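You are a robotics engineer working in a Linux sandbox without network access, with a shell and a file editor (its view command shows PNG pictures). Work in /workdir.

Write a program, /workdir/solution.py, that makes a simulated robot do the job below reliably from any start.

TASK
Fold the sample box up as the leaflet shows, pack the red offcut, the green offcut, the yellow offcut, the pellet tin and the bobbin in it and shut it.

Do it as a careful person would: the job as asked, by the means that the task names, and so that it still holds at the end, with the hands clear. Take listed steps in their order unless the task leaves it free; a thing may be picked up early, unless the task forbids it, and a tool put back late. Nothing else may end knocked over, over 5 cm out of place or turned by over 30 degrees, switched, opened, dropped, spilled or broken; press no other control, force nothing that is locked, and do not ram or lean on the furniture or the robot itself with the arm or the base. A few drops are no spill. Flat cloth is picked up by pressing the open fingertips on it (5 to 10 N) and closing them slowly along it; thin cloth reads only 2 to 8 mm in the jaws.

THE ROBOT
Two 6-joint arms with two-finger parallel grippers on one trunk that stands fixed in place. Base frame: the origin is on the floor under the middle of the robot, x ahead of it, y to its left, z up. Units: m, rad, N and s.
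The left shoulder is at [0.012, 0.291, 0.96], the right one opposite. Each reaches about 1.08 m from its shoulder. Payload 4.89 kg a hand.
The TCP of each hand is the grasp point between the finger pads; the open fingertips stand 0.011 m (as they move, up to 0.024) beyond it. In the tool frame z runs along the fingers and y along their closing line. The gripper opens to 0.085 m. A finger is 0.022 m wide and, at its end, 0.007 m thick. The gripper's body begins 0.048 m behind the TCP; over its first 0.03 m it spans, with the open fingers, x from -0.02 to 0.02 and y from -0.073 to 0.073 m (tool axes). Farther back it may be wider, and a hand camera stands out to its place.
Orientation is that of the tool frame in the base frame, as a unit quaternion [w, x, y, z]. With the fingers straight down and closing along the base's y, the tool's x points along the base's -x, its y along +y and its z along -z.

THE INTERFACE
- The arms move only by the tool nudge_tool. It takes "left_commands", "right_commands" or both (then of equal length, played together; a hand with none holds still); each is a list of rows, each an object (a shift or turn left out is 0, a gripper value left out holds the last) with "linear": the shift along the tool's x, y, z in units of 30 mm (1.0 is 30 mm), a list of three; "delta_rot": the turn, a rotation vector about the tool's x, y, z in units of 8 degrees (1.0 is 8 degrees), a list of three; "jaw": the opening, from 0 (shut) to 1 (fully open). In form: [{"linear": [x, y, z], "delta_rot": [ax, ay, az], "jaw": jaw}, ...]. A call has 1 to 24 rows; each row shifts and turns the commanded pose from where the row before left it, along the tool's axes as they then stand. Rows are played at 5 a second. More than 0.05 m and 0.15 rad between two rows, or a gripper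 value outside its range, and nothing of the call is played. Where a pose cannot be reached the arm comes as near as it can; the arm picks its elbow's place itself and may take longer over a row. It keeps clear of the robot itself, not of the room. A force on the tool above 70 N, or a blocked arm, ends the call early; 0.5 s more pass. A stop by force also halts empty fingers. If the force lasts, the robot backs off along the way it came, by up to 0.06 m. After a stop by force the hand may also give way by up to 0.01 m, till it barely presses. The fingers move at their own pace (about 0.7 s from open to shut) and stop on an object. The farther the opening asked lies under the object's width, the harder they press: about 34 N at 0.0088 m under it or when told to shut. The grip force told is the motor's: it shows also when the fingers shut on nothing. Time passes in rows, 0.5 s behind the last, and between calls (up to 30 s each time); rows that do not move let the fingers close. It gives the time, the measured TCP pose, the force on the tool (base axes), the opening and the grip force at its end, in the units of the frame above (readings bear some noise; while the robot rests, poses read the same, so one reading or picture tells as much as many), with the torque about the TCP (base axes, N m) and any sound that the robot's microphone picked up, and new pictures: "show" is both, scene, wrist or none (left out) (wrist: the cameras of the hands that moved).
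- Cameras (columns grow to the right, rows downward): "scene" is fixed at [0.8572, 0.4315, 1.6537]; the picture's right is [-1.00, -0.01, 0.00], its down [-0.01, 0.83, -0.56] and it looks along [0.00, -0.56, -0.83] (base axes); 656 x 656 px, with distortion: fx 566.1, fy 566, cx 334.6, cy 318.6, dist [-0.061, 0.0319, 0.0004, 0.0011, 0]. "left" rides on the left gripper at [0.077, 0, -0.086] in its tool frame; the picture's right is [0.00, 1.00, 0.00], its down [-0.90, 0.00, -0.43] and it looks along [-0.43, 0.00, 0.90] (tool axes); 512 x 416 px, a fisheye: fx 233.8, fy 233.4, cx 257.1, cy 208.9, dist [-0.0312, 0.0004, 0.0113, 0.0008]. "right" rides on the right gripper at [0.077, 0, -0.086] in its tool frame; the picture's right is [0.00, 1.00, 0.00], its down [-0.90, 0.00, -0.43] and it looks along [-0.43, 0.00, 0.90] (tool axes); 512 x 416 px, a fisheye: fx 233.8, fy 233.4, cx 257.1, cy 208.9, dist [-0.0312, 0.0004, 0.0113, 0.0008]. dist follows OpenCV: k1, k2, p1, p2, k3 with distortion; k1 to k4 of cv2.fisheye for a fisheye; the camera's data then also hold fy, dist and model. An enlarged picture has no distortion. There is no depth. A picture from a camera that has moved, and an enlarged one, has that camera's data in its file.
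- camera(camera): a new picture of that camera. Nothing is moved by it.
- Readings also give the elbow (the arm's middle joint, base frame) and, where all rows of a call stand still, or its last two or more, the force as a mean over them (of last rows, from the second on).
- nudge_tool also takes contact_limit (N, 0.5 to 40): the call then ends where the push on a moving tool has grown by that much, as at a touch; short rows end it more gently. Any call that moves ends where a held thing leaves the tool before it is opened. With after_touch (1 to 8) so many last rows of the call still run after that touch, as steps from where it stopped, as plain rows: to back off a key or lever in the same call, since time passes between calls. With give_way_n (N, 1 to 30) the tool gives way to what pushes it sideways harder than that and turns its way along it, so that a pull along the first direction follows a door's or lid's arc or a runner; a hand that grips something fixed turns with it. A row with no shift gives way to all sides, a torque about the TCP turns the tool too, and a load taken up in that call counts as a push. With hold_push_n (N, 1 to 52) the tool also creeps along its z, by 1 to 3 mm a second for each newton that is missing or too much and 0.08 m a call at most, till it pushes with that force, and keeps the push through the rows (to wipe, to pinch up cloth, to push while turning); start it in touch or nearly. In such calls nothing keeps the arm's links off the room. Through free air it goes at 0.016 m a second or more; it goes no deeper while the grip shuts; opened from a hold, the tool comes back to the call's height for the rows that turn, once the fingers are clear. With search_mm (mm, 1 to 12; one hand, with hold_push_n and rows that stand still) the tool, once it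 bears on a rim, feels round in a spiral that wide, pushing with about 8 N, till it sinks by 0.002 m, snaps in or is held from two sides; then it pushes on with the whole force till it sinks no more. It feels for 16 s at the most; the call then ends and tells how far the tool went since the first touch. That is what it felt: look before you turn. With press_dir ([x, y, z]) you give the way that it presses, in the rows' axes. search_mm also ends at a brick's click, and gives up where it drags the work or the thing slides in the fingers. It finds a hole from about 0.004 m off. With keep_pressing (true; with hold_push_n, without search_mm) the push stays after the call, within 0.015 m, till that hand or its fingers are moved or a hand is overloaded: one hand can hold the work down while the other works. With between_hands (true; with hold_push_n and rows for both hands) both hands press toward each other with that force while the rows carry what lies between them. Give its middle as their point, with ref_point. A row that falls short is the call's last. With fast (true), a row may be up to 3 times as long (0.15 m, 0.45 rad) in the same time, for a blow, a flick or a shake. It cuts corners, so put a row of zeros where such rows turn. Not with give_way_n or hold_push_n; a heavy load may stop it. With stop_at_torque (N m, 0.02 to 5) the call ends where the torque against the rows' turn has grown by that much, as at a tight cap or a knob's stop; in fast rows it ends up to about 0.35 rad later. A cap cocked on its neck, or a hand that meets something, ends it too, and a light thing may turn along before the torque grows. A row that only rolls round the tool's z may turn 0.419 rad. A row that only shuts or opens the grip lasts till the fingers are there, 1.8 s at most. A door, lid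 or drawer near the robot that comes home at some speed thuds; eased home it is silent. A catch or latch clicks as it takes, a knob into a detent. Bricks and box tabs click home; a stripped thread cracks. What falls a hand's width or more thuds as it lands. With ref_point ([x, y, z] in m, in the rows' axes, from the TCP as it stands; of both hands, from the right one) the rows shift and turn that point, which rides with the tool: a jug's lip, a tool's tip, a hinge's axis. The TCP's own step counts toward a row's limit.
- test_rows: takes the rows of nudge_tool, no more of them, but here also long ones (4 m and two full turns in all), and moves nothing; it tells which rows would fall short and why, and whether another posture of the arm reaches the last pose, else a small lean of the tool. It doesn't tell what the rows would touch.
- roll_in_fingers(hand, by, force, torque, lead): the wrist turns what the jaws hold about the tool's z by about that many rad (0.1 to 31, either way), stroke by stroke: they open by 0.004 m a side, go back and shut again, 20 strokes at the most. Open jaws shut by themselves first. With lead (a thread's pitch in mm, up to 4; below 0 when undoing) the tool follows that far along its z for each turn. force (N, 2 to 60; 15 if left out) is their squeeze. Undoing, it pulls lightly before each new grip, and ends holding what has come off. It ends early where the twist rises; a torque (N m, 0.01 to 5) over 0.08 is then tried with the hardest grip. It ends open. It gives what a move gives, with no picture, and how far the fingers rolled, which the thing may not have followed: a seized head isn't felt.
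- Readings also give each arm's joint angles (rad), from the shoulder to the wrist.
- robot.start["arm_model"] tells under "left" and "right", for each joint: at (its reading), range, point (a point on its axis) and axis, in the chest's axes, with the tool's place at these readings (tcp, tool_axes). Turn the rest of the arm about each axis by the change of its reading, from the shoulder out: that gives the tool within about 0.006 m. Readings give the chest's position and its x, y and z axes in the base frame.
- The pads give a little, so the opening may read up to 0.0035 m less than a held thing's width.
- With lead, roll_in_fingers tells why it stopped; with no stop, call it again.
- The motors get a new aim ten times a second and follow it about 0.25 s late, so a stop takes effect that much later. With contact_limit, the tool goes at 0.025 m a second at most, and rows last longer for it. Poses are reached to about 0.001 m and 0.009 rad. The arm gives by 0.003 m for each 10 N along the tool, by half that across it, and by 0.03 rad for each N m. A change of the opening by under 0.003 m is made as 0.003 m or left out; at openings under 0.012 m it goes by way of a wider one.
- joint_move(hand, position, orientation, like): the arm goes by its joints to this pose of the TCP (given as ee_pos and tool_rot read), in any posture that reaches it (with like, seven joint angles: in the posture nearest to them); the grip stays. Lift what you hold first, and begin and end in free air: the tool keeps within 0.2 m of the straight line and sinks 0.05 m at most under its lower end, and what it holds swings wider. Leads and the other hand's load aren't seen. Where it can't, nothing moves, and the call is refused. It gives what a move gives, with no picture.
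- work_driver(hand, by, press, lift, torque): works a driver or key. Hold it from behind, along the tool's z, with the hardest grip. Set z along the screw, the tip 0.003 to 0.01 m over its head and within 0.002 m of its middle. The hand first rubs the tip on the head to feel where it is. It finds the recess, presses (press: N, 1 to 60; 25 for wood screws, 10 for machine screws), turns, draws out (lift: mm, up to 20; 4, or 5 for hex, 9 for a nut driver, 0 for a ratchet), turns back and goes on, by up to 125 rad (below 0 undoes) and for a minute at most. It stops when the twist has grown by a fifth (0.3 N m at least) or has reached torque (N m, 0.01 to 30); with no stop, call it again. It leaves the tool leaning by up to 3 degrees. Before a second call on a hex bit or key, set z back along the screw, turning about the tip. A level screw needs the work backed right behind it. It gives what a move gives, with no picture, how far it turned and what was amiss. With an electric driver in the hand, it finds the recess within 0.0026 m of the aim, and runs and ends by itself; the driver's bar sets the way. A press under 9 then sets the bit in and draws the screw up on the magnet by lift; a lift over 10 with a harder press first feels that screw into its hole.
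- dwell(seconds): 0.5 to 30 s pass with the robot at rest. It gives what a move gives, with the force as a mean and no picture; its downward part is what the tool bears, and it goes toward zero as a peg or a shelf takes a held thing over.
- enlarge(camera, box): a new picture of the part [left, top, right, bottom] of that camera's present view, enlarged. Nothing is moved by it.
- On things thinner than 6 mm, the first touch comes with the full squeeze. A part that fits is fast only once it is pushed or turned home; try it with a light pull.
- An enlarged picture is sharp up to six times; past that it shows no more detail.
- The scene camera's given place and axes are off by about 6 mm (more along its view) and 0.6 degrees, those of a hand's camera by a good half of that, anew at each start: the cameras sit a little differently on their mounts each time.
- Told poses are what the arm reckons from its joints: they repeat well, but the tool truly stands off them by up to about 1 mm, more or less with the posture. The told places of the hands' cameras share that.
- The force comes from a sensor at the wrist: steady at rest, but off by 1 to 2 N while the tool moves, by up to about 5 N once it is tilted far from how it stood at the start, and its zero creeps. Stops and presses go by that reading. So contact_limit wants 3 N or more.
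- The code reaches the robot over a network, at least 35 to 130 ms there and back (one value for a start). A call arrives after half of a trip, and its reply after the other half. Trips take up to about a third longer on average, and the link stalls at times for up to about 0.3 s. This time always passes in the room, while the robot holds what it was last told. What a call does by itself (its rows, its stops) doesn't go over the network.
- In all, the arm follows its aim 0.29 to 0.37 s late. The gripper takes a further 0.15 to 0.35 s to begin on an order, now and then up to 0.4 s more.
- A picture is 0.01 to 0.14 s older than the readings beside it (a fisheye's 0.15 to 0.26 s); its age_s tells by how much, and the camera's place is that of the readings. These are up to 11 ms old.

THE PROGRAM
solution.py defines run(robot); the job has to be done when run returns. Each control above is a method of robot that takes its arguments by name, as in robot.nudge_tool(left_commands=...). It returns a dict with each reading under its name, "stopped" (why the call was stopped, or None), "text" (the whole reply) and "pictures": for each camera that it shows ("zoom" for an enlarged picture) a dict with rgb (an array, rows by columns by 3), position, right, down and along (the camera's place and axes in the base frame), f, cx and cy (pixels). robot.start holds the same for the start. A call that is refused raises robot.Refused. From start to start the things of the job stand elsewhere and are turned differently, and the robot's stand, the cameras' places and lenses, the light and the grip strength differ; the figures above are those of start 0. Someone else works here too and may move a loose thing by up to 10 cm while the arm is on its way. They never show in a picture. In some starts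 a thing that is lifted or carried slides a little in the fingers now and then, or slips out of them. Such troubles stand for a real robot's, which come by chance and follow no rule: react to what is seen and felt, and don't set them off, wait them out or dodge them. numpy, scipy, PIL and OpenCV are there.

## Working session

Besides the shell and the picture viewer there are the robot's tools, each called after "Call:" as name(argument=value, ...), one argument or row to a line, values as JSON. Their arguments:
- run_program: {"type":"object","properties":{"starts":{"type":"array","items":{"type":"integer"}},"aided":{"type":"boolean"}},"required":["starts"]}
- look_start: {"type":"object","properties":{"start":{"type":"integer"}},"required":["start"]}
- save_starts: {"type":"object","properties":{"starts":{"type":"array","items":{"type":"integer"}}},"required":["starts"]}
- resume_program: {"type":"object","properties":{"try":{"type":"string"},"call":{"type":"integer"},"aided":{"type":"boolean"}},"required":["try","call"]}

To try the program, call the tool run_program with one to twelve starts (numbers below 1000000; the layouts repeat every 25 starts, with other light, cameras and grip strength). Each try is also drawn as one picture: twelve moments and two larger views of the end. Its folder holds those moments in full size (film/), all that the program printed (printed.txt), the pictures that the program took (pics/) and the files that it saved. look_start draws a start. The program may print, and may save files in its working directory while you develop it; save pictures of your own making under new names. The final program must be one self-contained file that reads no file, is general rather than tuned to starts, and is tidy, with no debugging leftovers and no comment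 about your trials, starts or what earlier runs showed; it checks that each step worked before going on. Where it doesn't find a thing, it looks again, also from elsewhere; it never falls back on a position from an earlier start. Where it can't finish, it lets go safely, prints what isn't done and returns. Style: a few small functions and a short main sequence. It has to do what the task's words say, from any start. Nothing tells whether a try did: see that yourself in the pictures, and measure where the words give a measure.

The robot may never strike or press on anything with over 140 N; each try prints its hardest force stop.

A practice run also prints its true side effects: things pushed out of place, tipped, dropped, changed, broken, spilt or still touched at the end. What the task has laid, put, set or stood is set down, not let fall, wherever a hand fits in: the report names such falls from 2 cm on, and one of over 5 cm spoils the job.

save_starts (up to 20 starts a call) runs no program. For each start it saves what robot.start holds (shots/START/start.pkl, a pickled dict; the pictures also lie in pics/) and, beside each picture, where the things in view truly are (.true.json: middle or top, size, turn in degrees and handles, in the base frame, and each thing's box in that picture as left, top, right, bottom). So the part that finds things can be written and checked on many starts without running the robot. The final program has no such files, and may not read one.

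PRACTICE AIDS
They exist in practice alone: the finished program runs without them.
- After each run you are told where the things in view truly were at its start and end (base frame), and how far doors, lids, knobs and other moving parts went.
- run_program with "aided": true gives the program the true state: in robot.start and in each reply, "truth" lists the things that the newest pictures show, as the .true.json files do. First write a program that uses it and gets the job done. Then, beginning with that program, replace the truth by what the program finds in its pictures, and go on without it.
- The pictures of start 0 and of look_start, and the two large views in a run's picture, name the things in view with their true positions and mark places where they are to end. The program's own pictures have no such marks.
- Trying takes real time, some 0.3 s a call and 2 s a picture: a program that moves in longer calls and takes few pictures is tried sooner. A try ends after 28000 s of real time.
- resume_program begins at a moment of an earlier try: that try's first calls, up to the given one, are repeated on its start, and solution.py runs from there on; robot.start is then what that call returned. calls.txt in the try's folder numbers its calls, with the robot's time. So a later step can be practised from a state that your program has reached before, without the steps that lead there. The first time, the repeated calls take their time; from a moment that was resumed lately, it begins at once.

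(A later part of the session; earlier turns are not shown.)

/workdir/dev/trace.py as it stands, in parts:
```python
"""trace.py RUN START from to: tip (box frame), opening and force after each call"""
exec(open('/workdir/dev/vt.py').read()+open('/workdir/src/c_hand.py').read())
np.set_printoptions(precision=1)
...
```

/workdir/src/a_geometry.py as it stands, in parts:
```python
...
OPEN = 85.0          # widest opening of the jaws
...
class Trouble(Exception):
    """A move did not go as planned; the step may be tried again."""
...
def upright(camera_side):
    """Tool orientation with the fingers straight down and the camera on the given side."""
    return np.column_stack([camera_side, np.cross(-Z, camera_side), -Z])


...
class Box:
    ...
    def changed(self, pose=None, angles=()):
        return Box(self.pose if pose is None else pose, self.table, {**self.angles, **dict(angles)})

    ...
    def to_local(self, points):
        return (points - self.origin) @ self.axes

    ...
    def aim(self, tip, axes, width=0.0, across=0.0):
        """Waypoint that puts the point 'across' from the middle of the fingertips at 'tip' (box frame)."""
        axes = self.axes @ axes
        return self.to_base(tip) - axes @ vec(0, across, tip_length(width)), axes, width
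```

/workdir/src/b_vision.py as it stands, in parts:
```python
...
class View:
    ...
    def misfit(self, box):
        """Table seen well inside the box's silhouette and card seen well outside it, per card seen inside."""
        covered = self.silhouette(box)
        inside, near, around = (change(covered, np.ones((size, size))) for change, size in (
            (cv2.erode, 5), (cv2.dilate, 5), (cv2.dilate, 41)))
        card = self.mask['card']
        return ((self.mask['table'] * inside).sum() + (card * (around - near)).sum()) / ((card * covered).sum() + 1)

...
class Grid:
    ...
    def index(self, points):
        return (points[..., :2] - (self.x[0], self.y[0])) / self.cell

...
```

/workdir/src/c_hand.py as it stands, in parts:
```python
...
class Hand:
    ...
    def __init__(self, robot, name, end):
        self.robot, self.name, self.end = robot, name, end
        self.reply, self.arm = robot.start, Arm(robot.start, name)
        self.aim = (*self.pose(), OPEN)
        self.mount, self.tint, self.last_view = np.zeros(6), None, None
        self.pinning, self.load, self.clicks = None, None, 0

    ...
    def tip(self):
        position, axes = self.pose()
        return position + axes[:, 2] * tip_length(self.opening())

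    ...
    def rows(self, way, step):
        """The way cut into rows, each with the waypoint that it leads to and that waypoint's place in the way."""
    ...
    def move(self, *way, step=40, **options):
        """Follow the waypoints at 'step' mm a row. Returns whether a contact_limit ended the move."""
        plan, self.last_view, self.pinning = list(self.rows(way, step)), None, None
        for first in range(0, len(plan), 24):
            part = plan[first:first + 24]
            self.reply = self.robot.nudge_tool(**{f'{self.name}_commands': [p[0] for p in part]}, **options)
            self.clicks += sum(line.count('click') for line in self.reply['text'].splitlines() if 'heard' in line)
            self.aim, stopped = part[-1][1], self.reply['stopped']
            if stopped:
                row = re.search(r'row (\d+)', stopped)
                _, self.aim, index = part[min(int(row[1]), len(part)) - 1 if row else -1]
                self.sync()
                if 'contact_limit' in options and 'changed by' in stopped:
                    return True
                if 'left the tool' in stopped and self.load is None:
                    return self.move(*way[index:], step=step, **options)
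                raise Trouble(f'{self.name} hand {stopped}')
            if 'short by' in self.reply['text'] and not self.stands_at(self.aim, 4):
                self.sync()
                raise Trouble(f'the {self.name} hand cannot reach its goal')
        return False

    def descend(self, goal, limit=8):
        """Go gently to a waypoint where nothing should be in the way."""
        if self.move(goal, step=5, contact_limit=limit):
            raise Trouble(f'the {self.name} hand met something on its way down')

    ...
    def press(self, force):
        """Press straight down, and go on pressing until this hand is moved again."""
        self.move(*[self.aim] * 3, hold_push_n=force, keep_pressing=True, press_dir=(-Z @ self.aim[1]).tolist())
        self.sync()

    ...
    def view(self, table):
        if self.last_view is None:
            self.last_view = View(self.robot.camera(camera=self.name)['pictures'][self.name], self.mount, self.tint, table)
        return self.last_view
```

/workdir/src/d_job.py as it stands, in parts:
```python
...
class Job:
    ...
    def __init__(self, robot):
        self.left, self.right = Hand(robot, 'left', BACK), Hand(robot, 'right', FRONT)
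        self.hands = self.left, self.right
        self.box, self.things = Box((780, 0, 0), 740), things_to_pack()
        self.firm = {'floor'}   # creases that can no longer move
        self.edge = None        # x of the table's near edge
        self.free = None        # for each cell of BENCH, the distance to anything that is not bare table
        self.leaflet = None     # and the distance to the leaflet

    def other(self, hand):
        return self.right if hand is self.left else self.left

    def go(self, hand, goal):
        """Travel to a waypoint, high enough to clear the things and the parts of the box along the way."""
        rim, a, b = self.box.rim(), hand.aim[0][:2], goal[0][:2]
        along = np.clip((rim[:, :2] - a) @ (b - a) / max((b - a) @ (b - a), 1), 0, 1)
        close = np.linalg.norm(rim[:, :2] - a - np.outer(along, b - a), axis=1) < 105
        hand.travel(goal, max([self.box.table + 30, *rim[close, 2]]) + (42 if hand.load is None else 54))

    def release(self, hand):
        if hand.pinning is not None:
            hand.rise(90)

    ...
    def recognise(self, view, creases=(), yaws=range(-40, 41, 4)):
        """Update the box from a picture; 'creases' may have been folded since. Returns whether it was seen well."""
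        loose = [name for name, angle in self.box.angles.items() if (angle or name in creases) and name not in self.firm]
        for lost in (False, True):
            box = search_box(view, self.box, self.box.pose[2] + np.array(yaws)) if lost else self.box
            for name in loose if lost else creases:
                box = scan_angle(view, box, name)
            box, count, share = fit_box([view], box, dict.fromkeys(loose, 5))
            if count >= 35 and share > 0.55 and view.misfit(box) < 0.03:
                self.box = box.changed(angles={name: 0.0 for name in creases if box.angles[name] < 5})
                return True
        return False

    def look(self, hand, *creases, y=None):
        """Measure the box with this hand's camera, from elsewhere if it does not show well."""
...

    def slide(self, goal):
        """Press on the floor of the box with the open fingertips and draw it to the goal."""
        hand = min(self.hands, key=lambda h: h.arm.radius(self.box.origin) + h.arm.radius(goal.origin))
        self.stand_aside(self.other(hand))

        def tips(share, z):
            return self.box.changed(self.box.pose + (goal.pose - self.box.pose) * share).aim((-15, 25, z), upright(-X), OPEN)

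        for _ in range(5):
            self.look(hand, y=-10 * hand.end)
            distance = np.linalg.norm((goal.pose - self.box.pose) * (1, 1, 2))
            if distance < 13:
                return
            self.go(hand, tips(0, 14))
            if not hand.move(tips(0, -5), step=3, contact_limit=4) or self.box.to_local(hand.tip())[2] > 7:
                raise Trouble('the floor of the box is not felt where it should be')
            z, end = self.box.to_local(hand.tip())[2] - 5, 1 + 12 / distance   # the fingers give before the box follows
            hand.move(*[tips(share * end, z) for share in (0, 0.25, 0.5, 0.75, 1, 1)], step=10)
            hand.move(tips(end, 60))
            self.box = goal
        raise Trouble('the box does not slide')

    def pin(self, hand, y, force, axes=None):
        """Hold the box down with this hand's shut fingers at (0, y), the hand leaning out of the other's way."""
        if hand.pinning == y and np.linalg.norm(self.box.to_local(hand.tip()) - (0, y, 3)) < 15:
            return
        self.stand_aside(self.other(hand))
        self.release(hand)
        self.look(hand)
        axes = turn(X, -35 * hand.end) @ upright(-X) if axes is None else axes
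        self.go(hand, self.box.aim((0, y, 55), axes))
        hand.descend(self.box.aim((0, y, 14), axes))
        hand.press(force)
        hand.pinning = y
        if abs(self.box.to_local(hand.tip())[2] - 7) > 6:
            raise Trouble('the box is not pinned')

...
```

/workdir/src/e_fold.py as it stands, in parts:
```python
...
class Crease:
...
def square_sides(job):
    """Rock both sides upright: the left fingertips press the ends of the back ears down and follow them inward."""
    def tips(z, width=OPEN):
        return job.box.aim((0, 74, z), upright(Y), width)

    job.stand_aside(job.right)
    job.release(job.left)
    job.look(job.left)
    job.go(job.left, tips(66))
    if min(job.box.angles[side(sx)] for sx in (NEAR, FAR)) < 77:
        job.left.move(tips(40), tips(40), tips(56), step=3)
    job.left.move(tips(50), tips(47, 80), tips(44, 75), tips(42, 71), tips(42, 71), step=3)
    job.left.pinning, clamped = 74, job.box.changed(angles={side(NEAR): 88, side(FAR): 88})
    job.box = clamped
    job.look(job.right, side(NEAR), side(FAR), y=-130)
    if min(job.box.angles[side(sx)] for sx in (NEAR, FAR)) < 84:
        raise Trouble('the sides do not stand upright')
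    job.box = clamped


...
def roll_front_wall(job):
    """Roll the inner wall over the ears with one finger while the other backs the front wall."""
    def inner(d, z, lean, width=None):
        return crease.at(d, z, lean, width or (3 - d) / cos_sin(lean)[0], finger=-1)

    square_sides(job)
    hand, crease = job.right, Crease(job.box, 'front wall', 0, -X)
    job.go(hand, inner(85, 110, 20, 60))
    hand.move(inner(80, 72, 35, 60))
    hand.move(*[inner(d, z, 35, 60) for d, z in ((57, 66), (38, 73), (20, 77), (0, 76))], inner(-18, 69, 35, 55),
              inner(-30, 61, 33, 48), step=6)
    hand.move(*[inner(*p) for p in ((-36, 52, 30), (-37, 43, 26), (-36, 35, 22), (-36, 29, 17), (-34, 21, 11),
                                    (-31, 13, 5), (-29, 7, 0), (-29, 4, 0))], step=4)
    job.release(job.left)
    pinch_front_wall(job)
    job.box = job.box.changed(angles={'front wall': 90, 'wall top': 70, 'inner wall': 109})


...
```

```bash
cd /workdir; cat src/f_pack.py src/g_shut.py src/h_main.py; cat dev/harness.py dev/build.py dev/x2.py dev/lg.sh
```

```text
# ---------------------------------------------------------------- packing

class Grasp:
    """A way to hold a thing: the jaws close square to the heading, the hand leans along it and rolls round it."""

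    def __init__(self, thing, heading, lean, roll, gap):
        self.thing, self.heading, self.lean, self.roll, self.opening = thing, heading, lean, roll, thing.width + gap
        self.axes = turn(Z, heading) @ turn(X, roll) @ turn(Y, -lean) @ upright(-X)
        spare = thing.height / 2 - 1.5 - abs(self.axes[2, :2]) @ (11, self.opening / 2 + 7)
        self.depth = min(7 if thing.lying else 4, spare / -self.axes[2, 2])

    def at(self, foot, width, back=0, axes=None):
        """Waypoint for holding the thing when it stands at 'foot', or so far back from there."""
        axes = self.axes if axes is None else axes
        return foot + Z * self.thing.height / 2 + axes[:, 2] * (self.depth - tip_length(self.thing.width) - back), axes, width

    def clearance(self, job, points, radii):
        """The least gap between the hand, taken as a few balls, and these balls, the table or the leaflet."""
        half, tip = self.opening / 2, tip_length(self.opening)
        balls = vec((0, 0, -90, 42), (0, 0, -150, 45), (77, 0, -86, 24), *[
            (x, sign * y, tip - z, radius) for sign in (-1, 1) for x, y, z, radius in (
                (-7, half + 4, 5, 5), (7, half + 4, 5, 5), (0, half + 7, 28, 11), (0, half / 2 + 33, 64, 19))])
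        middles = self.at(self.thing.foot, 0)[0] + balls[:, :3] @ self.axes.T
        gaps = np.minimum((np.linalg.norm(middles[:, None] - points, axis=2) - radii).min(1), BENCH.lookup(job.leaflet, middles))
        return min((gaps - balls[:, 3]).min(), middles[2, 2] - balls[2, 3] - job.box.table)


def choose_grasp(job, hand, thing):
    """The most upright grasp that the arm reaches and that keeps the hand clear of everything else."""
    others = [(point + Z * other.height / 2, other.width / 2) for other in job.things if other is not thing
              for point in other.spine()]
    points, radii = map(np.array, zip(*others, *[(point, 2) for point in job.box.rim()]))
    if thing.lying:
        turns = [(thing.yaw + half + skew, skew) for half in (0, 180) for skew in (0, -20, 20, -40, 40)]
    else:
        turns = [(job.box.pose[2] + heading, 0) for heading in range(0, 360, 15)]
    options = []
    for (heading, skew), lean, roll, gap in product(
            turns, range(-56, 57, 8), (0, -9, 9, -18, 18) if thing.lying else (0,), (20, 10)):
        grasp = Grasp(thing, heading, lean, roll, gap + 0.8 * abs(skew))
        if grasp.depth > 1.5 and hand.arm.radius(thing.foot - 260 * grasp.axes[:, 2]) < REACH + 35:
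            options.append((abs(lean) + 0.7 * abs(roll) + 2 * abs(skew) + 0.05 * abs(wrist_yaw(grasp.axes)) - 0.8 * gap
                            + 5 * max(10 - grasp.clearance(job, points, radii), 0), grasp))
    for _, grasp in sorted(options, key=lambda option: option[0]):
        if all(hand.arm.reaches(*grasp.at(thing.foot + 6 * X, 0, back)[:2]) for back in (0, 90)):
            return grasp
    raise Unfinished(f'the {thing.name} is out of reach')


def carrier(job, thing):
    return min(job.hands, key=lambda hand: hand.arm.radius(thing.foot) + 60 * (hand is job.left))


def in_box(job, point):
    return max(abs(job.box.to_local(point)[:2]) - (88, 78)) < 0


def locate(job, hand, thing):
    """Measure the thing from where the hand is. Returns whether it was seen."""
    ground = job.box.table + CARD * in_box(job, thing.foot)
    score, foot, yaw = find_thing(hand.view(job.box.table), thing, Grid(thing.foot[:2], (150, 150), 2), ground)
    if score > SEEN:
        thing.foot, thing.yaw = foot, yaw
    return score > SEEN


def approach(job, thing):
    """Bring a hand over the thing, following it if it has been moved. Returns the hand and its grasp."""
    for _ in range(4):
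        hand, expected = carrier(job, thing), thing.foot
        job.stand_aside(job.other(hand))
        job.go(hand, choose_grasp(job, hand, thing).at(thing.foot, OPEN, back=90))
        if not locate(job, hand, thing):
            job.survey([thing])
        elif np.linalg.norm(thing.foot - expected) < 20:
            return hand, choose_grasp(job, hand, thing)
    raise Trouble(f'the {thing.name} is not where it was seen')


def holds(hand, thing):
    return abs(hand.opening() - thing.width) < 4


def pick(job, thing):
    hand, grasp = approach(job, thing)
    job.go(hand, grasp.at(thing.foot, grasp.opening, back=50))
    hand.descend(grasp.at(thing.foot, grasp.opening))
    hand.grip(0)
    if not holds(hand, thing):
        hand.grip(max(grasp.opening, hand.opening() + 8))
        raise Trouble(f'the {thing.name} is not in the fingers')
    hand.load, thing.packed = grasp, False
    hand.move((hand.aim[0] + 25 * unit(Z - grasp.axes[:, 2]), *hand.aim[1:]), step=12)
    return hand


def set_down(job, hand, foot, axes):
    """Lower the held thing until it stands, let go and draw back."""
    grasp, thing = hand.load, hand.load.thing
    job.go(hand, grasp.at(foot + 36 * Z, 0, axes=axes))
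    if not holds(hand, thing):
        raise Trouble(f'the {thing.name} has slipped out')
    hand.move(grasp.at(foot - 2 * Z, 0, axes=axes), step=4, contact_limit=4)
    if hand.pose()[0][2] > grasp.at(foot + 12 * Z, 0, axes=axes)[0][2]:
        raise Trouble(f'the {thing.name} meets something on its way down')
    hand.load, thing.foot, thing.yaw = None, foot, wrist_yaw(axes)
    hand.grip(thing.width + 9)
    hand.move(grasp.at(foot + 30 * Z, thing.width + 9, back=20, axes=axes), step=15)


def put_back(job, hand):
    """Return a held thing to a free place; if it has been dropped, it will be looked for."""
    grasp = hand.load
    if holds(hand, grasp.thing):
        set_down(job, hand, free_spot(job, hand, grasp.thing, job.box), grasp.axes)
    hand.load = None


def free_spot(job, hand, thing, goal):
    """The nearest place on the bare table that is in easy reach and clear of the box, also once that is at its goal."""
    spots, size = BENCH.points(job.box.table), 55 if thing.lying else 30
    others = np.vstack([other.spine() for other in job.things if other is not thing])
    room = np.min([job.free + 10, gap_to(goal, spots) - 15, gap_to(job.box, spots),
                   np.linalg.norm(spots[:, :, None] - others, axis=3).min(2) - 25], axis=0)
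    cost = (np.linalg.norm(spots - thing.foot, axis=2) + 50 * np.maximum(size + 20 - room, 0)
            + 20 * np.maximum(abs(hand.arm.radius(spots) - 700) - (REACH - 730), 0))
    return vec(*BENCH.peak(-cost)[1], job.box.table)


def put_aside(job, thing, goal):
    hand = pick(job, thing)
    set_down(job, hand, free_spot(job, hand, thing, goal), hand.load.axes)


def well_packed(job, thing):
    """Whether the thing lies near its place, clear of the strips along the walls where wings and flap come down."""
    spine = job.box.to_local(thing.spine())[:, :2]
    inside = (spine.min(0) - thing.width / 2 > (-83, -63)).all() and (spine.max(0) + thing.width / 2 < (82, 72)).all()
    return inside and np.linalg.norm(job.box.to_local(thing.foot) - thing.slot) < 12


def pack(job, thing):
    """Set a thing in its place in the box. One that only a slanting hand reaches is first brought nearer."""
    hand = pick(job, thing)
    if abs(hand.load.lean) > 10:
        put_back(job, hand)
        hand = pick(job, thing)
    axes = turn(Y, -hand.load.lean) @ upright(-X)
    job.go(hand, job.box.aim((-20, 0, 110), axes))
    if not job.recognise(hand.view(job.box.table)):
        raise Trouble('the box is not seen well')
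    set_down(job, hand, job.box.to_base(thing.slot), job.box.axes @ axes)
    job.go(hand, job.box.aim((thing.slot[0], thing.slot[1], 120), upright(-X), OPEN))
    job.recognise(hand.view(job.box.table))
    if not (locate(job, hand, thing) and well_packed(job, thing)):
        raise Trouble(f'the {thing.name} does not lie in its place')
    thing.packed = True


def pack_things(job):
    for thing in job.things:
        attempt(job, f'packing the {thing.name}', pack, thing, tries=5)


# ---------------------------------------------------------------- shutting

def on_lid(angle, out, off):
    """A point 'out' from the lid's crease and 'off' its outer face, when it has swung so far from lying flat."""
    wall = turn(X, min(angle, 90))
    return PANELS['back wall'].hinge + wall @ (49 * Y) + turn(X, angle) @ vec(0, out, -CARD / 2 - off)


def swing_lid(job):
    """Push the lid over with one open finger, until the other one stands behind the top of the back wall."""
    def finger(tip, tilt, across):
        return job.box.aim(tip, turn(X, -tilt) @ upright(-X), OPEN, across)

    hand, start = job.left, job.box.angles['back wall']
    behind = on_lid(start, 154, 0) + (0, 14, -18)
    job.go(hand, finger(behind + 15 * Y, 30, -49.5))
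    hand.move(*[finger(on_lid(a, np.interp(a, (90, 150), (137, 80)), np.interp(a, (30, 60, 90), (10, 0, -3))), 30, -49.5)
                for a in np.arange(start, 151, 4)], step=16)
    hand.move(backing(job, 25), step=6)


def backing(job, slope):
    """The left fingers: one behind the top of the back wall, the other holding the lid at this slope."""
    return job.box.aim((0, 83, 44), turn(X, -slope - 5) @ upright(-X), OPEN, OPEN / 2)


def shut(job):
    job.stand_aside(job.right)
    job.look(job.left, 'back wall', y=130)
    swing_lid(job)


# ---------------------------------------------------------------- the job

def run(robot):
    job = Job(robot)
    try:
        attempt(job, 'finding the box and the things', get_ready)
        attempt(job, 'making room', make_room)
        fold_box(job)
        pack_things(job)
        attempt(job, 'shutting the lid', shut)
    except Unfinished as reason:
        print(f'Not done: {reason}.')


# ======================= DEV HARNESS
import pickle, base64, zlib, time, traceback
import builtins,io
LOG=[]
def print(*a):
    f=io.StringIO(); builtins.print(*a,file=f); t=f.getvalue(); LOG.append(t); open('log.txt','w').write(''.join(LOG))
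    if not t.startswith((' ','==')): builtins.print(t[:600],end='')
np.set_printoptions(suppress=True, precision=1, linewidth=200)
PIV={'left side':(-91.3,0),'right side':(91.3,0),'front wall':(0,-81.5),'back wall':(0,81.5),'lid':(0,130.5),'lid flap':(0,283.5),'left lid wing':(-86.8,207.2),'right lid wing':(86.8,207.2),'wall top':(0,-130.4),'inner wall':(0,-137.5)}
def true_pose(truth):
    T={t['name'].replace('sample box','').strip():t for t in truth}
    if '' not in T: return None
    b=T['']; a=[(0,0)]; w=[b['centre'][:2]]
    for n,v in PIV.items():
        if n in T and abs(T[n]['pivot'][2]-0.7415)<0.0011: a.append(v); w.append(T[n]['pivot'][:2])
    a=np.array(a)/1000; w=np.array(w); za=(a-a.mean(0))@[1,1j]; zw=(w-w.mean(0))@[1,1j]
    num=np.sum(zw*np.conj(za))+0.004*np.exp(1j*np.radians(b['yaw'])); yaw=np.angle(num)
    c=w.mean(0)@[1,1j]-(a.mean(0)@[1,1j])*np.exp(1j*yaw)
    return vec(1000*c.real,1000*c.imag,np.degrees(yaw))
def myname(n):
    n=n.replace('sample box ','').replace('left','near').replace('right','far').replace('lid wing','wing').replace('lid flap','flap'); return n
def short(n): return ''.join(w[0] for w in n.split()) if ' ' in n else n
class Proxy:
    def __init__(s,robot): s._r=robot; s.start=robot.start; s.Refused=robot.Refused; s.n=DEV.get('call',0); s.truth=None; s.t=robot.start.get('time',0); s.log=[]; s.trace=[]
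    def __getattr__(s,k):
        f=getattr(s._r,k)
        def g(**kw):
            r=f(**kw); s.n+=1; s.t=r.get('time',s.t)
            if k=='camera': s.truth=r.get('truth'); s.log.append((s.n,kw['camera'],s.truth))
            if k=='nudge_tool':
                s.trace.append((s.n,{a:v for a,v in kw.items() if not a.endswith('commands')},[(a[0],len(v)) for a,v in kw.items() if a.endswith('commands')],{a:v for a,v in r.items() if a not in('pictures','text','truth')},JOB.box.pose,JOB.box.table,[h.aim for h in JOB.hands]))
                for h in ('left','right'):
                    if h+'_commands' in kw and DEV.get('verbose'):
                        print(f'    [{s.n}] {h[0]} {len(kw[h+"_commands"])}r tip',JOB.box.to_local(read_pose(r,h)[0]+read_pose(r,h)[1][:,2]*tip_length(1000*r[h+'_grip_width'])),'w %.1f'%(1000*r[h+'_grip_width']),'F',np.array(r[h+'_ft_force'])@JOB.box.axes)
                if r['stopped']: print(f'    [{s.n}] stop:',r['stopped'][:90].replace('the force on the tool changed by as much as was asked','touch'))
                for l in r['text'].splitlines():
                    if any(w in l for w in ('heard','short by')): print(f'    [{s.n}] >>',l[:160])
            return r
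        return g
def angles_true(truth): return {myname(t['name']):t['now'] for t in truth or [] if 'now' in t}
_rec=Job.recognise
def rec(self,view,creases=(),**kw):
    t0=time.process_time(); ok=_rec(self,view,creases,**kw); P=self.left.robot
    cam=[h.name for h in self.hands if h.last_view is view]; tr=[l for l in P.log if [l[1]]==cam][-1]
    tp=true_pose(tr[2]) if tr[2] else None; ta=angles_true(tr[2])
    print(f'  [{tr[0]}] look {cam[0][0]}',ok,self.box.pose,'err',None if tp is None else self.box.pose-tp,'mis %.3f'%view.misfit(self.box),LASTFIT,
          ' '.join(f"{short(n)}={a:.0f}"+(f"/{ta[n]:.0f}" if n in ta else '') for n,a in self.box.angles.items() if n in creases or (n not in self.firm and (a or abs(ta.get(n,0))>3))),'%.1fs'%(time.process_time()-t0))
    VIEWS.append((tr[0],cam[0],view.mount.copy(),view.tint,self.box.pose,self.box.table,self.box.angles,creases,tr[2]))
    return ok
Job.recognise=rec; VIEWS=[]; LASTFIT=None
_fit=fit_box
def fit_box(*a,**k):
    global LASTFIT
    r=_fit(*a,**k); LASTFIT=(int(r[1]),round(float(r[2]),2)); return r
_find=find_thing
def find_thing(view,thing,grid,ground,*a):
    r=_find(view,thing,grid,ground,*a); P=JOB.left.robot
    T=[t for l in P.log[-2:] for t in l[2] or [] if t['name']==thing.name]
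    print('   ',thing.name,'%.2f'%r[0],r[1],'%.0f'%r[2],*(['err',r[1][:2]-1000*np.array(T[-1]['centre'][:2]),'%.0f'%((r[2]-T[-1]['yaw']+90)%180-90) if thing.lying else ''] if T and r[1] is not None else []))
    return r
_cg=choose_grasp
def choose_grasp(job,hand,thing):
    t0=time.process_time(); g=_cg(job,hand,thing); print('    grasp',hand.name,'head %.0f lean %d roll %d open %.0f depth %.1f'%(g.heading,g.lean,g.roll,g.opening,g.depth),'%.1fs'%(time.process_time()-t0)); return g
class Done(BaseException): pass
_attempt=attempt; STEP=0; DEPTH=0
def snapshot(job):
    def hs(h): return {k:v for k,v in vars(h).items() if k not in('robot','arm','reply','last_view','load')}|{'arm':vars(h.arm),'reply':{k:v for k,v in h.reply.items() if k not in('pictures','truth')}}
    return {'hands':[hs(h) for h in job.hands],'box':(job.box.pose,job.box.table,job.box.angles),'things':[vars(t) for t in job.things],
            'rest':{k:(v.astype(np.float16) if isinstance(v,np.ndarray) and v.size>1000 else v) for k,v in vars(job).items() if k not in('left','right','hands','box','things')},'call':job.left.robot.n}
def restore(job,S):
    for h,d in zip(job.hands,S['hands']):
        vars(h.arm).update(d.pop('arm')); vars(h).update(d)
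    job.box=Box(*S['box'])
    for t,d in zip(job.things,S['things']): vars(t).update({k:v for k,v in d.items() if k!='slot'})
    vars(job).update({k:(v.astype(np.float32) if isinstance(v,np.ndarray) and v.size>1000 else v) for k,v in S['rest'].items()})
def attempt(job,what,action,*a,**k):
    global STEP,DEPTH,JOB
    if DEPTH: return _attempt(job,what,action,*a,**k)
    JOB=job; STEP+=1
    if STEP==1 and 'state' in DEV: restore(job,STATE)
    if STEP<DEV.get('first',0): return
    P=job.left.robot
    pickle.dump(snapshot(job),open(f'state{STEP:02d}.pkl','wb'))
    if STEP>DEV.get('last',99): raise Done
    print(f'== step {STEP} {what} call {P.n} t={P.t:.0f} wall={time.time()-T0:.0f}')
    DEPTH=1
    try: return _attempt(job,what,action,*a,**({'tries':DEV['tries']} if 'tries' in DEV else k))
    finally: DEPTH=0
_run=run
def run(robot):
    global STATE,T0
    T0=time.time(); P=Proxy(robot)
    if 'state' in DEV:
        DEV['first'],STATE=min([(k,pickle.loads(zlib.decompress(base64.b64decode(b)))) for k,b in DEV['state']],key=lambda e:min(sum(np.linalg.norm(np.array(h['reply'][n+'_ee_pos'])-robot.start[n+'_ee_pos']) for n in('left','right')) for h in e[1]['hands']))
        P.start={**STATE['hands'][0]['reply'],**DEV['start'],**{k:v for k,v in robot.start.items() if k!='arm_model'}}; P.n=STATE['call']
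    try: _run(P)
    except Done: pass
    except Exception: print(traceback.format_exc()[-600:])
    finally:
        pickle.dump({'views':VIEWS,'log':P.log,'trace':P.trace},open('views.pkl','wb'))
        pickle.dump(snapshot(JOB),open('state_end.pkl','wb'))
        print('end step %d t=%.0f wall=%.0f'%(STEP,P.t,time.time()-T0)); print(' mounts',*[h.mount for h in JOB.hands],'table %.1f'%JOB.box.table,'edge',JOB.edge)
def dbg(hand,tag='',cams=None):
    T={}
    for c in cams or (hand.name,): T.update(angles_true(hand.robot.camera(camera=c).get('truth')))
    print('  dbg',tag,JOB.box.to_local(hand.tip()),'w%.1f g%.0f'%(hand.opening(),hand.reply[hand.name+'_grip_force']),'F',hand.force()@JOB.box.axes,' '.join(f'{short(n)}={a:.0f}' for n,a in sorted(T.items()) if abs(a)>1.5 and n not in JOB.firm and short(n) not in DEV.get("hide",())),"dY %.1f"%(JOB.box.to_local(vec(*true_pose(hand.robot.truth)[:2],0))[1] if hand.robot.truth and true_pose(hand.robot.truth) is not None else 99))
def zoom(pt,half):
    P=JOB.left.robot
    if not hasattr(zoom,'c'): zoom.c=P.camera(camera='scene')['pictures']['scene']
    c=zoom.c; q=JOB.box.to_base(pt)/1000-c['position']; z=q@c['along']; u=c['cx']+c['f']*(q@c['right'])/z; v=c['cy']+c['f']*(q@c['down'])/z; r=half/1000*c['f']/z
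    P.enlarge(camera='scene',box=[int(max(0,u-r)),int(max(0,v-r)),int(min(655,u+r)),int(min(655,v+r))])
"""build.py final | build.py [key=value ...] [from=RUN:STEP] [extra=file]"""
import sys,glob,pickle,zlib,base64
src=''.join(open(f).read() for f in sorted(glob.glob('/workdir/src/*.py')))
if sys.argv[1:]==['final']: open('/workdir/solution.py','w').write(src); print('final',src.count('\n'),'lines'); sys.exit()
DEV={}; extra=''
for a in sys.argv[1:]:
    k,v=a.split('=')
    if k=='from':
      DEV['state']=[]
      for w in v.split(','):
        r,sn,st=w.split(":"); d=glob.glob(f"/workdir/runs/{int(r):03d}_start{sn}")[0]; f=glob.glob(f'{d}/**/state{int(st):02d}.pkl',recursive=True)[0]
        raw=open(f,'rb').read(); DEV['state'].append((int(st),base64.b64encode(zlib.compress(raw)).decode()))
        S=pickle.load(open('/workdir/shots/0/start.pkl','rb')); DEV['start']={k:S[k] for k in('arm_model','chest position','chest axes')}
        print('resume',d.split('/')[-1],'call',pickle.loads(raw)['call'])
    elif k=='extra': extra=open('/workdir/dev/'+v).read()
    else: DEV[k]=eval(v)
open('/workdir/solution.py','w').write(src+'\n'+extra+f'\nDEV={DEV!r}\n'+open('/workdir/dev/harness.py').read())
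compile(open('/workdir/solution.py').read(),'s','exec')
_pinch=pinch_front_wall
def pinch_front_wall(job):
    dbg(job.right,'before pinch'); _pinch(job); dbg(job.right,'after')
# lg.sh RUN START [from-step-regex]
sed -n "/${3:-step}/,\$p" /workdir/runs/$(printf %03d $1)_start$2/log.txt | grep -v "touch; the\|mounts" | sed 's/ [0-9.]*s$//; s/\[ */[/g; s/  */ /g; s/ wall=.*//; s/ True / /' | cut -c1-${4:-190}
```

View /workdir/start0/pics/000_scene.png

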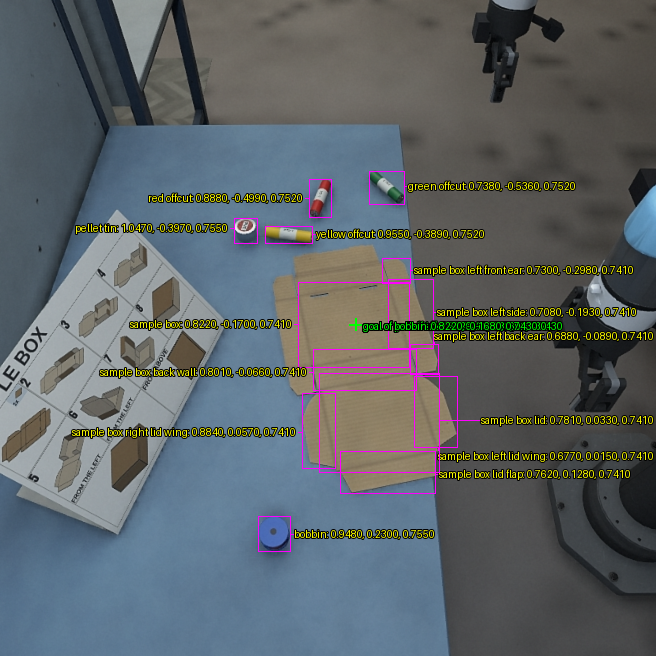

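```bash
cd /workdir; python3 - <<'EOF'
import re
def sub(f,a,b,n=1):
    s=open(f).read(); assert a in s,(f,a); open(f,'w').write(s.replace(a,b) if n==0 else s.replace(a,b,n))
c='src/c_hand.py'
sub(c,"""        self.robot, self.name, self.end = robot, name, end
""","""        self.robot, self.name, self.end, self.partner = robot, name, end, None
""")
sub(c,"""            self.reply = self.robot.nudge_tool(""","""            self.reply = self.partner.reply = self.robot.nudge_tool(""")
sub(c,"""    def descend(self, goal, limit=8):""","""    def move_with_partner(self, pairs):
        \"\"\"Move both hands at once, by one row for each pair of waypoints (this hand's, its partner's).\"\"\"
        hands = self, self.partner
        for first in range(0, len(pairs), 24):
            plans = [list(hand.rows(way, 48)) for hand, way in zip(hands, zip(*pairs[first:first + 24]))]
            reply = self.robot.nudge_tool(**{f'{h.name}_commands': [p[0] for p in plan] for h, plan in zip(hands, plans)})
            for hand, plan in zip(hands, plans):
                hand.reply, hand.aim, hand.last_view, hand.pinning = reply, plan[-1][1], None, None
            if reply['stopped']:
                raise Trouble(f"the hands {reply['stopped']}")

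    def descend(self, goal, limit=8):""")
d='src/d_job.py'
sub(d,"""        self.hands = self.left, self.right
""","""        self.hands = self.right.partner, self.left.partner = self.left, self.right
""")
sub(d,"""    def other(self, hand):
        return self.right if hand is self.left else self.left

""","")
for f in ('src/d_job.py','src/e_fold.py','src/f_pack.py'):
    s=open(f).read(); s=re.sub(r'(?:self|job)\.other\((\w+)\)',r'\1.partner',s); open(f,'w').write(s)
sub(d,"""            for name in loose if lost else creases:
""","""            for name in creases:
""")
sub(d,"count >= 35 and share > 0.55 and view.misfit(box) < 0.03","count >= 60 and share > 0.65 and view.misfit(box) < 0.012")
s=open(d).read()
a=s.index("    def slide(self, goal):"); b=s.index("    def pin(self")
s=s[:a]+'''    def slide(self, goal):
        """Press one hand on the floor of the blank and the other on its lid, and draw it to the goal."""
        def tips(share, z):
            box = self.box.changed(self.box.pose + (goal.pose - self.box.pose) * share)
            return [box.aim((-45, y, z), upright(-X)) for y in (235, -25)]

        for _ in range(5):
            self.go(self.left, self.box.aim((-45, 260, 200), upright(-X), OPEN))
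            self.look(self.right, y=-40)
            distance = np.linalg.norm((goal.pose - self.box.pose) * (1, 1, 3))
            if distance < 13:
                return
            for hand, above, below in zip(self.hands, tips(0, 14), tips(0, -5)):
                self.go(hand, above)
                if not hand.move(below, step=3, contact_limit=4) or self.box.to_local(hand.tip())[2] > 7:
                    raise Trouble('the blank is not felt where it should be')
            end = 1 + 6 / distance   # the fingers give before the blank follows
            shares = [0, *np.linspace(0, end, int(distance / 9) + 2), end]
            self.left.move_with_partner([tips(share, -3) for share in shares] + [tips(end, 25), tips(end, 60)])
            self.box = goal
        raise Trouble('the blank does not slide')

'''+s[b:]
open(d,'w').write(s)
e='src/e_fold.py'
sub(e,"""    job.look(job.left)
    job.go(job.left, tips(66))""","""    job.look(job.left, 'front wall', 'wall top', 'inner wall')
    job.go(job.left, tips(66))""")
sub(e,"""    job.left.pinning, clamped""","""    job.left.press(9)
    job.left.pinning, clamped""")
sub(e,"""    hand.move(*[inner(*p) for p in ((-36, 52, 30), (-37, 43, 26), (-36, 35, 22), (-36, 29, 17), (-34, 21, 11),
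                                    (-31, 13, 5), (-29, 7, 0), (-29, 4, 0))], step=4)
    job.release(job.left)
""","""    hand.move(inner(-36, 52, 30), inner(-37, 43, 26), step=4)
    job.release(job.left)
    hand.move(*[inner(*p) for p in ((-36, 35, 22), (-36, 29, 17), (-34, 21, 11), (-31, 13, 5), (-29, 7, 0), (-29, 4, 0))], step=4)
""")
sub('dev/harness.py',"('robot','arm','reply','last_view','load')","('robot','arm','reply','last_view','load','partner')")
EOF
grep -n "other(" src/*.py; python3 dev/build.py tries=2 last=20 from=64:6:16
```

```text
resume 064_start6 call 207
```

Call:
resume_program(
  try="064_start6",
  call=207,
  aided=true,
)

```text
start 6: the program ran to its end; ended at 656 s after 96 calls; force stops 0; side effects: none; picture: runs/065_start6/film.png
truly, at the start (base frame, m): sample box middle [0.72, -0.067, 0.741], turned 6.0 degrees; red offcut middle [0.86, -0.315, 0.752], turned 91.0 degrees; sample box inside top [0.72, -0.065, 0.743], turned 6.0 degrees; green offcut middle [0.988, -0.199, 0.752], turned -66.0 degrees; yellow offcut middle [0.872, -0.437, 0.752], turned -87.0 degrees; pellet tin middle [1.072, -0.335, 0.755], turned 130.0 degrees; bobbin middle [0.903, 0.484, 0.755], turned 98.0 degrees; sample box left lid wing middle [0.591, 0.13, 0.741], turned to 0.0 degrees (shut 90.0, open 0.0); sample box left back ear middle [0.593, 0.025, 0.741], turned to 0.0 degrees (shut 90.0, open 0.0); sample box lid middle [0.697, 0.139, 0.741], turned to 0.0 degrees (shut 90.0, open 0.0); sample box back wall middle [0.708, 0.039, 0.741], turned to -0.0 degrees (shut 90.0, open 0.0); sample box inner wall middle [0.738, -0.227, 0.741], turned to -0.0 degrees (shut 90.0, open 0.0); sample box left side middle [0.605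, -0.08, 0.741], turned to 0.0 degrees (shut 90.0, open 0.0); sample box lid flap middle [0.686, 0.235, 0.741], turned to 0.0 degrees (shut 90.0, open 0.0); sample box left front ear middle [0.617, -0.187, 0.741], turned to -0.0 degrees (shut 90.0, open 0.0); sample box wall top middle [0.735, -0.2, 0.741], turned to -0.0 degrees (shut 90.0, open 0.0)
truly, at the end (base frame, m): sample box middle [0.696, -0.048, 0.741], turned 1.0 degrees; red offcut middle [0.671, -0.003, 0.755], turned -178.0 degrees; sample box inside top [0.696, -0.046, 0.743], turned 1.0 degrees; green offcut middle [0.672, -0.041, 0.755], turned 2.0 degrees; yellow offcut middle [0.673, -0.084, 0.755], turned 1.0 degrees; pellet tin middle [0.748, -0.078, 0.758], turned 132.0 degrees; bobbin middle [0.849, 0.484, 0.755], turned 99.0 degrees; sample box wall top middle [0.698, -0.126, 0.79], turned to 91.1 degrees (shut 90.0, open 0.0); sample box left front ear middle [0.635, -0.128, 0.766], turned to 89.6 degrees (shut 90.0, open 0.0); sample box front wall middle [0.698, -0.13, 0.766], turned to 89.4 degrees (shut 90.0, open 0.0); sample box inner wall middle [0.698, -0.123, 0.766], turned to 88.1 degrees (shut 90.0, open 0.0); sample box lid flap middle [0.691, 0.2, 0.876], turned to 56.3 degrees (shut 90.0, open 0.0); sample box left side middle [0.604, -0.05, 0.766], turned to 89.3 degrees (shut 90.0, open 0.0); sample box right lid wing middle [0.777, 0.131, 0.83], turned to 99.0 degrees (shut 90.0, open 0.0); sample box lid middle [0.693, 0.137, 0.813], turned to -1.8 degrees (shut 90.0, open 0.0); sample box right side middle [0.788, -0.046, 0.766], turned to 89.3 degrees (shut 90.0, open 0.0)
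truly, parts that move: sample box left lid wing turns from 90 (shut) to 0 (open) degrees: 0 at the start, 0 to 172 on the way, 95.7 at the end; sample box left back ear turns from 90 (shut) to 0 (open) degrees: 0 at the start, -6.2 to 172 on the way, 97.1 at the end; sample box lid turns from 90 (shut) to 0 (open) degrees: 0 at the start, -2.4 to 0.2 on the way, -1.8 at the end; sample box back wall turns from 90 (shut) to 0 (open) degrees: -0 at the start, -0.2 to 35.9 on the way, 35.8 at the end; sample box inner wall turns from 90 (shut) to 0 (open) degrees: -0 at the start, -0 to 108.7 on the way, 88.1 at the end; sample box left side turns from 90 (shut) to 0 (open) degrees: 0 at the start, 0 to 137.6 on the way, 89.3 at the end; sample box lid flap turns from 90 (shut) to 0 (open) degrees: 0 at the start, 0 to 101.5 on the way, 56.3 at the end; sample box left front ear turns from 90 (shut) to 0 (open) degrees: -0 at the start, -6.2 to 156.6 on the way, 89.6 at the end
packing the bobbin: the box is not seen well
packing the bobbin: the box is not seen well
Not done: packing the bobbin did not succeed.
end step 20 t=656 wall=236
```

```bash
cd /workdir; sh dev/lg.sh 65 6 "step 16" 170; ls runs/065_start6 runs/065_start6/pics | head -80 | tr '\n' ' '
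```

```text
== step 16 packing the red offcut call 207 t=463
 grasp right head -88 lean 0 roll 0 open 44 depth 7.0
 red offcut 0.97 [860.4 -314.2 740. ] -89 err [0.4 0.8] -0
 grasp right head -89 lean 0 roll 0 open 44 depth 7.0
 [218] look r [696.2 -46.6 0.7] err [-0.2 0. -0.3] mis 0.000 (181, 0.85) bw=34 flap=53/56 nbe=97/97 nw=94 fbe=98/98 fw=97
 [224] look r [696.8 -46.5 0.9] err [0.6 0.3 0. ] mis 0.000 (192, 0.89) bw=34/36 flap=51/56 nbe=96/97 nw=94/96 fbe=96/98 fw=98
 red offcut 1.00 [671.3 -4.3 743. ] 0 err [0.3 0.7] -1
== step 17 packing the green offcut call 224 t=496
 grasp right head -66 lean 0 roll 9 open 44 depth 6.0
 green offcut 0.99 [987.9 -198. 740. ] -66 err [-0.1 1. ] -0
 grasp right head -66 lean 0 roll 9 open 44 depth 6.0
 [232] look r [696.6 -46.2 0.7] err [0.2 0.4 -0.3] mis 0.000 (182, 0.87) bw=34 flap=52/56 nbe=96/97 nw=94 fbe=98/98 fw=97
 [238] look r [696.6 -46.6 0.8] err [0.3 0. -0.2] mis 0.000 (180, 0.9) bw=34/36 flap=51/56 nbe=96/97 nw=94 fbe=98/98 fw=98
 green offcut 0.98 [672.1 -45.1 743. ] 1 err [0.1 0.9] -0
== step 18 packing the yellow offcut call 238 t=520
 grasp right head -87 lean 0 roll 0 open 44 depth 7.0
 yellow offcut 0.94 [872.6 -435.8 740. ] -87 err [0.6 1.2] 0
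 grasp right head -87 lean 0 roll 0 open 44 depth 7.0
 [246] look r [696.8 -46.4 0.8] err [0.4 0.2 -0.2] mis 0.003 (180, 0.86) bw=34 flap=52/56 nbe=96/97 nw=94 fbe=98/98 fw=97
 [252] look r [696.7 -47.4 0.8] err [0.4 0.7 -0.4] mis 0.000 (158, 0.81) bw=34 flap=51/56 nbe=96/97 nw=94 fbe=98 fw=97
 yellow offcut 0.99 [673. -83.8 743. ] 1 err [-0. 0.2] 0
== step 19 packing the pellet tin call 252 t=548
 grasp right head 1 lean 24 roll 0 open 64 depth 4.0
 pellet tin 0.94 [1073.5 -334.1 740. ] 0 err [1.5 0.9] 
 grasp right head 1 lean 32 roll 0 open 64 depth 4.0
 grasp right head 1 lean 0 roll 0 open 64 depth 4.0
 pellet tin 0.91 [918.4 -335.1 740. ] 0 err [0.4 0.9] 
 grasp right head 1 lean 0 roll 0 open 64 depth 4.0
 [270] look r [696.4 -47.8 0.8] err [0.1 0.4 -0.4] mis 0.000 (170, 0.86) bw=34 flap=52/56 nbe=96/97 nw=94 fbe=98/98 fw=97
 [276] look r [696.4 -47.2 1. ] err [0. 0.9 -0.2] mis 0.001 (118, 0.76) bw=34 flap=52/56 nbe=97 nw=94 fbe=98/98 fw=98
 pellet tin 0.91 [748.3 -77.3 743. ] 0 err [0.3 0.7] 
== step 20 packing the bobbin call 276 t=592
 grasp left head 1 lean 0 roll 0 open 66 depth 4.0
 bobbin 0.92 [901.6 483.9 740. ] 0 err [-1.4 -0.1] 
 grasp left head 1 lean 0 roll 0 open 66 depth 4.0
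 [285] look l False [696.4 -47.2 1. ] err [0. 0.9 -0.2] mis 0.022 (16, 0.73) bw=34 flap=52 nbe=97/97 nw=94 fbe=98/98 fw=98
packing the bobbin: the box is not seen well
 grasp left head 1 lean 0 roll 0 open 66 depth 4.0
 bobbin 0.94 [848.7 484.5 740. ] 0 err [-1.3 -0.5] 
 grasp left head 1 lean 0 roll 0 open 66 depth 4.0
 [298] look l False [696.4 -47.2 1. ] err [-0. 0.8 -0.2] mis 0.014 (14, 0.7) bw=34/36 flap=52 nbe=97/97 nw=94 fbe=98/98 fw=98
packing the bobbin: the box is not seen well
Not done: packing the bobbin did not succeed.
end step 20 t=656
runs/065_start6: calls.txt film film.png log.txt pics printed.txt solution.py state16.pkl state17.pkl state18.pkl state19.pkl state20.pkl state_end.pkl views.pkl  runs/065_start6/pics: 248_left.json 248_left.png 253_right.json 253_right.png 260_right.json 260_right.png 266_right.json 266_right.png 268_right.json 268_right.png 275_right.json 275_right.png 281_right.json 281_right.png 283_right.json 283_right.png 290_right.json 290_right.png 296_right.json 296_right.png 298_right.json 298_right.png 309_right.json 309_right.png 315_right.json 315_right.png 322_right.json 322_right.png 325_left.json 325_left.png 331_left.json 331_left.png 339_left.json 339_left.png 345_left.json 345_left.png 
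```

View /workdir/runs/065_start6/film.png

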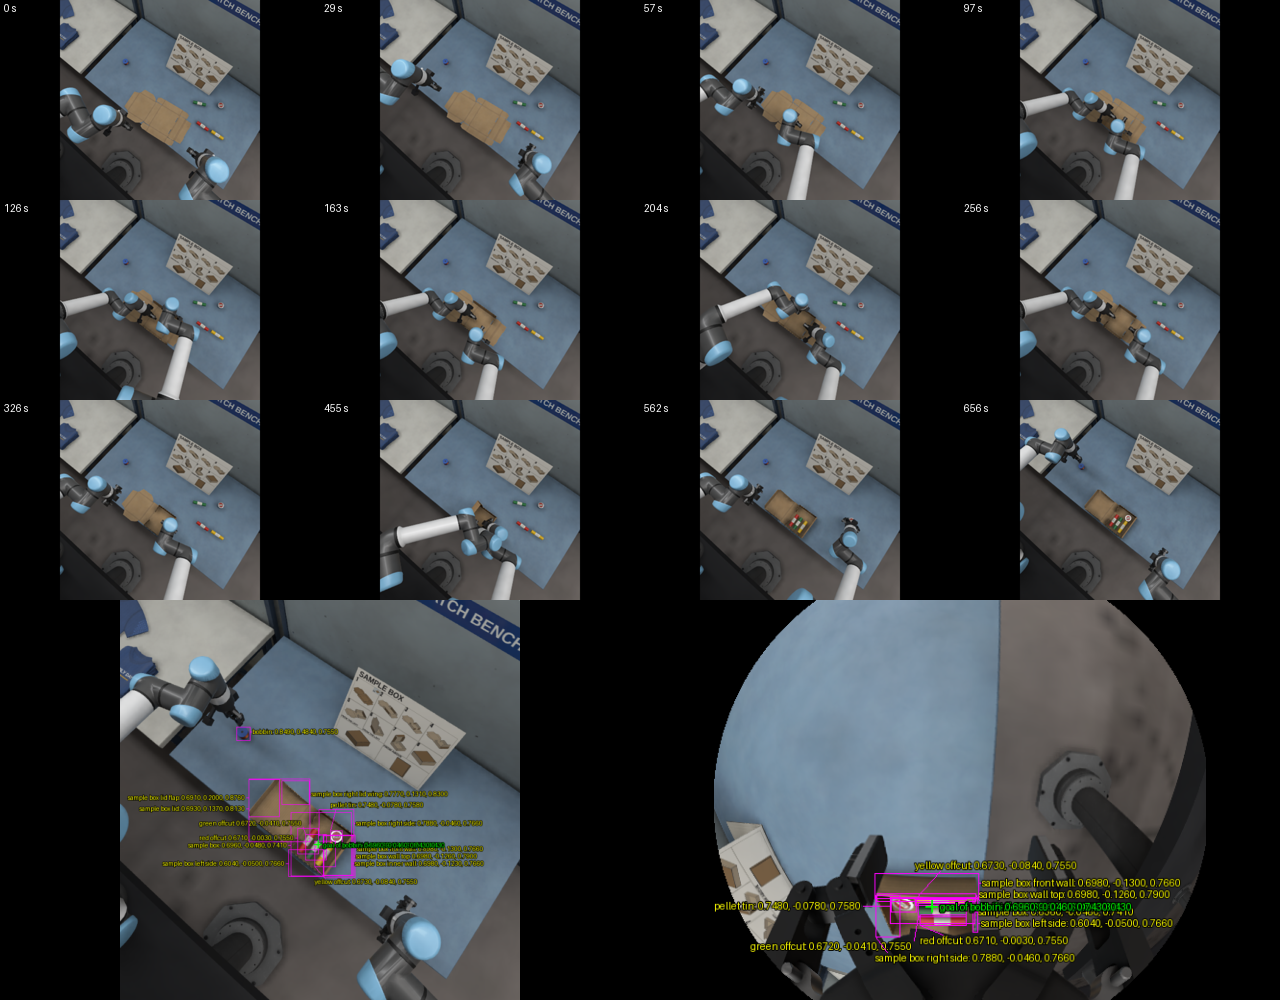

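```bash
cd /workdir; cat dev/showmask.py | head -30; python3 dev/showmask.py 65:6:285
```

```text
exec(open('/workdir/dev/vt.py').read())
COL={'table':(200,120,60),'card':(60,170,220),'grey':(128,128,128),'red':(0,0,255),'green':(0,200,0),'yellow':(0,255,255),'blue':(255,0,0)}
ims=[]
for a in sys.argv[1:]:
    r,s,c=a.split(':'); d=run_dir(r,s); pics,views=run_pics(d)
    v=[v for v in views if v[0]==int(c)][0]; f=[p for p in pics if p[0]==int(c)][0][3]
    view=View(loadpic(f),v[2],v[3],v[5]); box=Box(v[4],v[5],v[6])
    m=np.zeros((416,512,3),np.uint8)
    for n,col in COL.items(): m[view.mask[n]>0]=col
    sil=view.silhouette(box); m[(sil-cv2.erode(sil,np.ones((3,3))))>0]=255
    ims.append(np.hstack([draw(view,box,1.4),cv2.resize(m,None,fx=1.4,fy=1.4,interpolation=cv2.INTER_NEAREST)]))
cv2.imwrite('/workdir/pics/sheet.png',np.vstack(ims))
```

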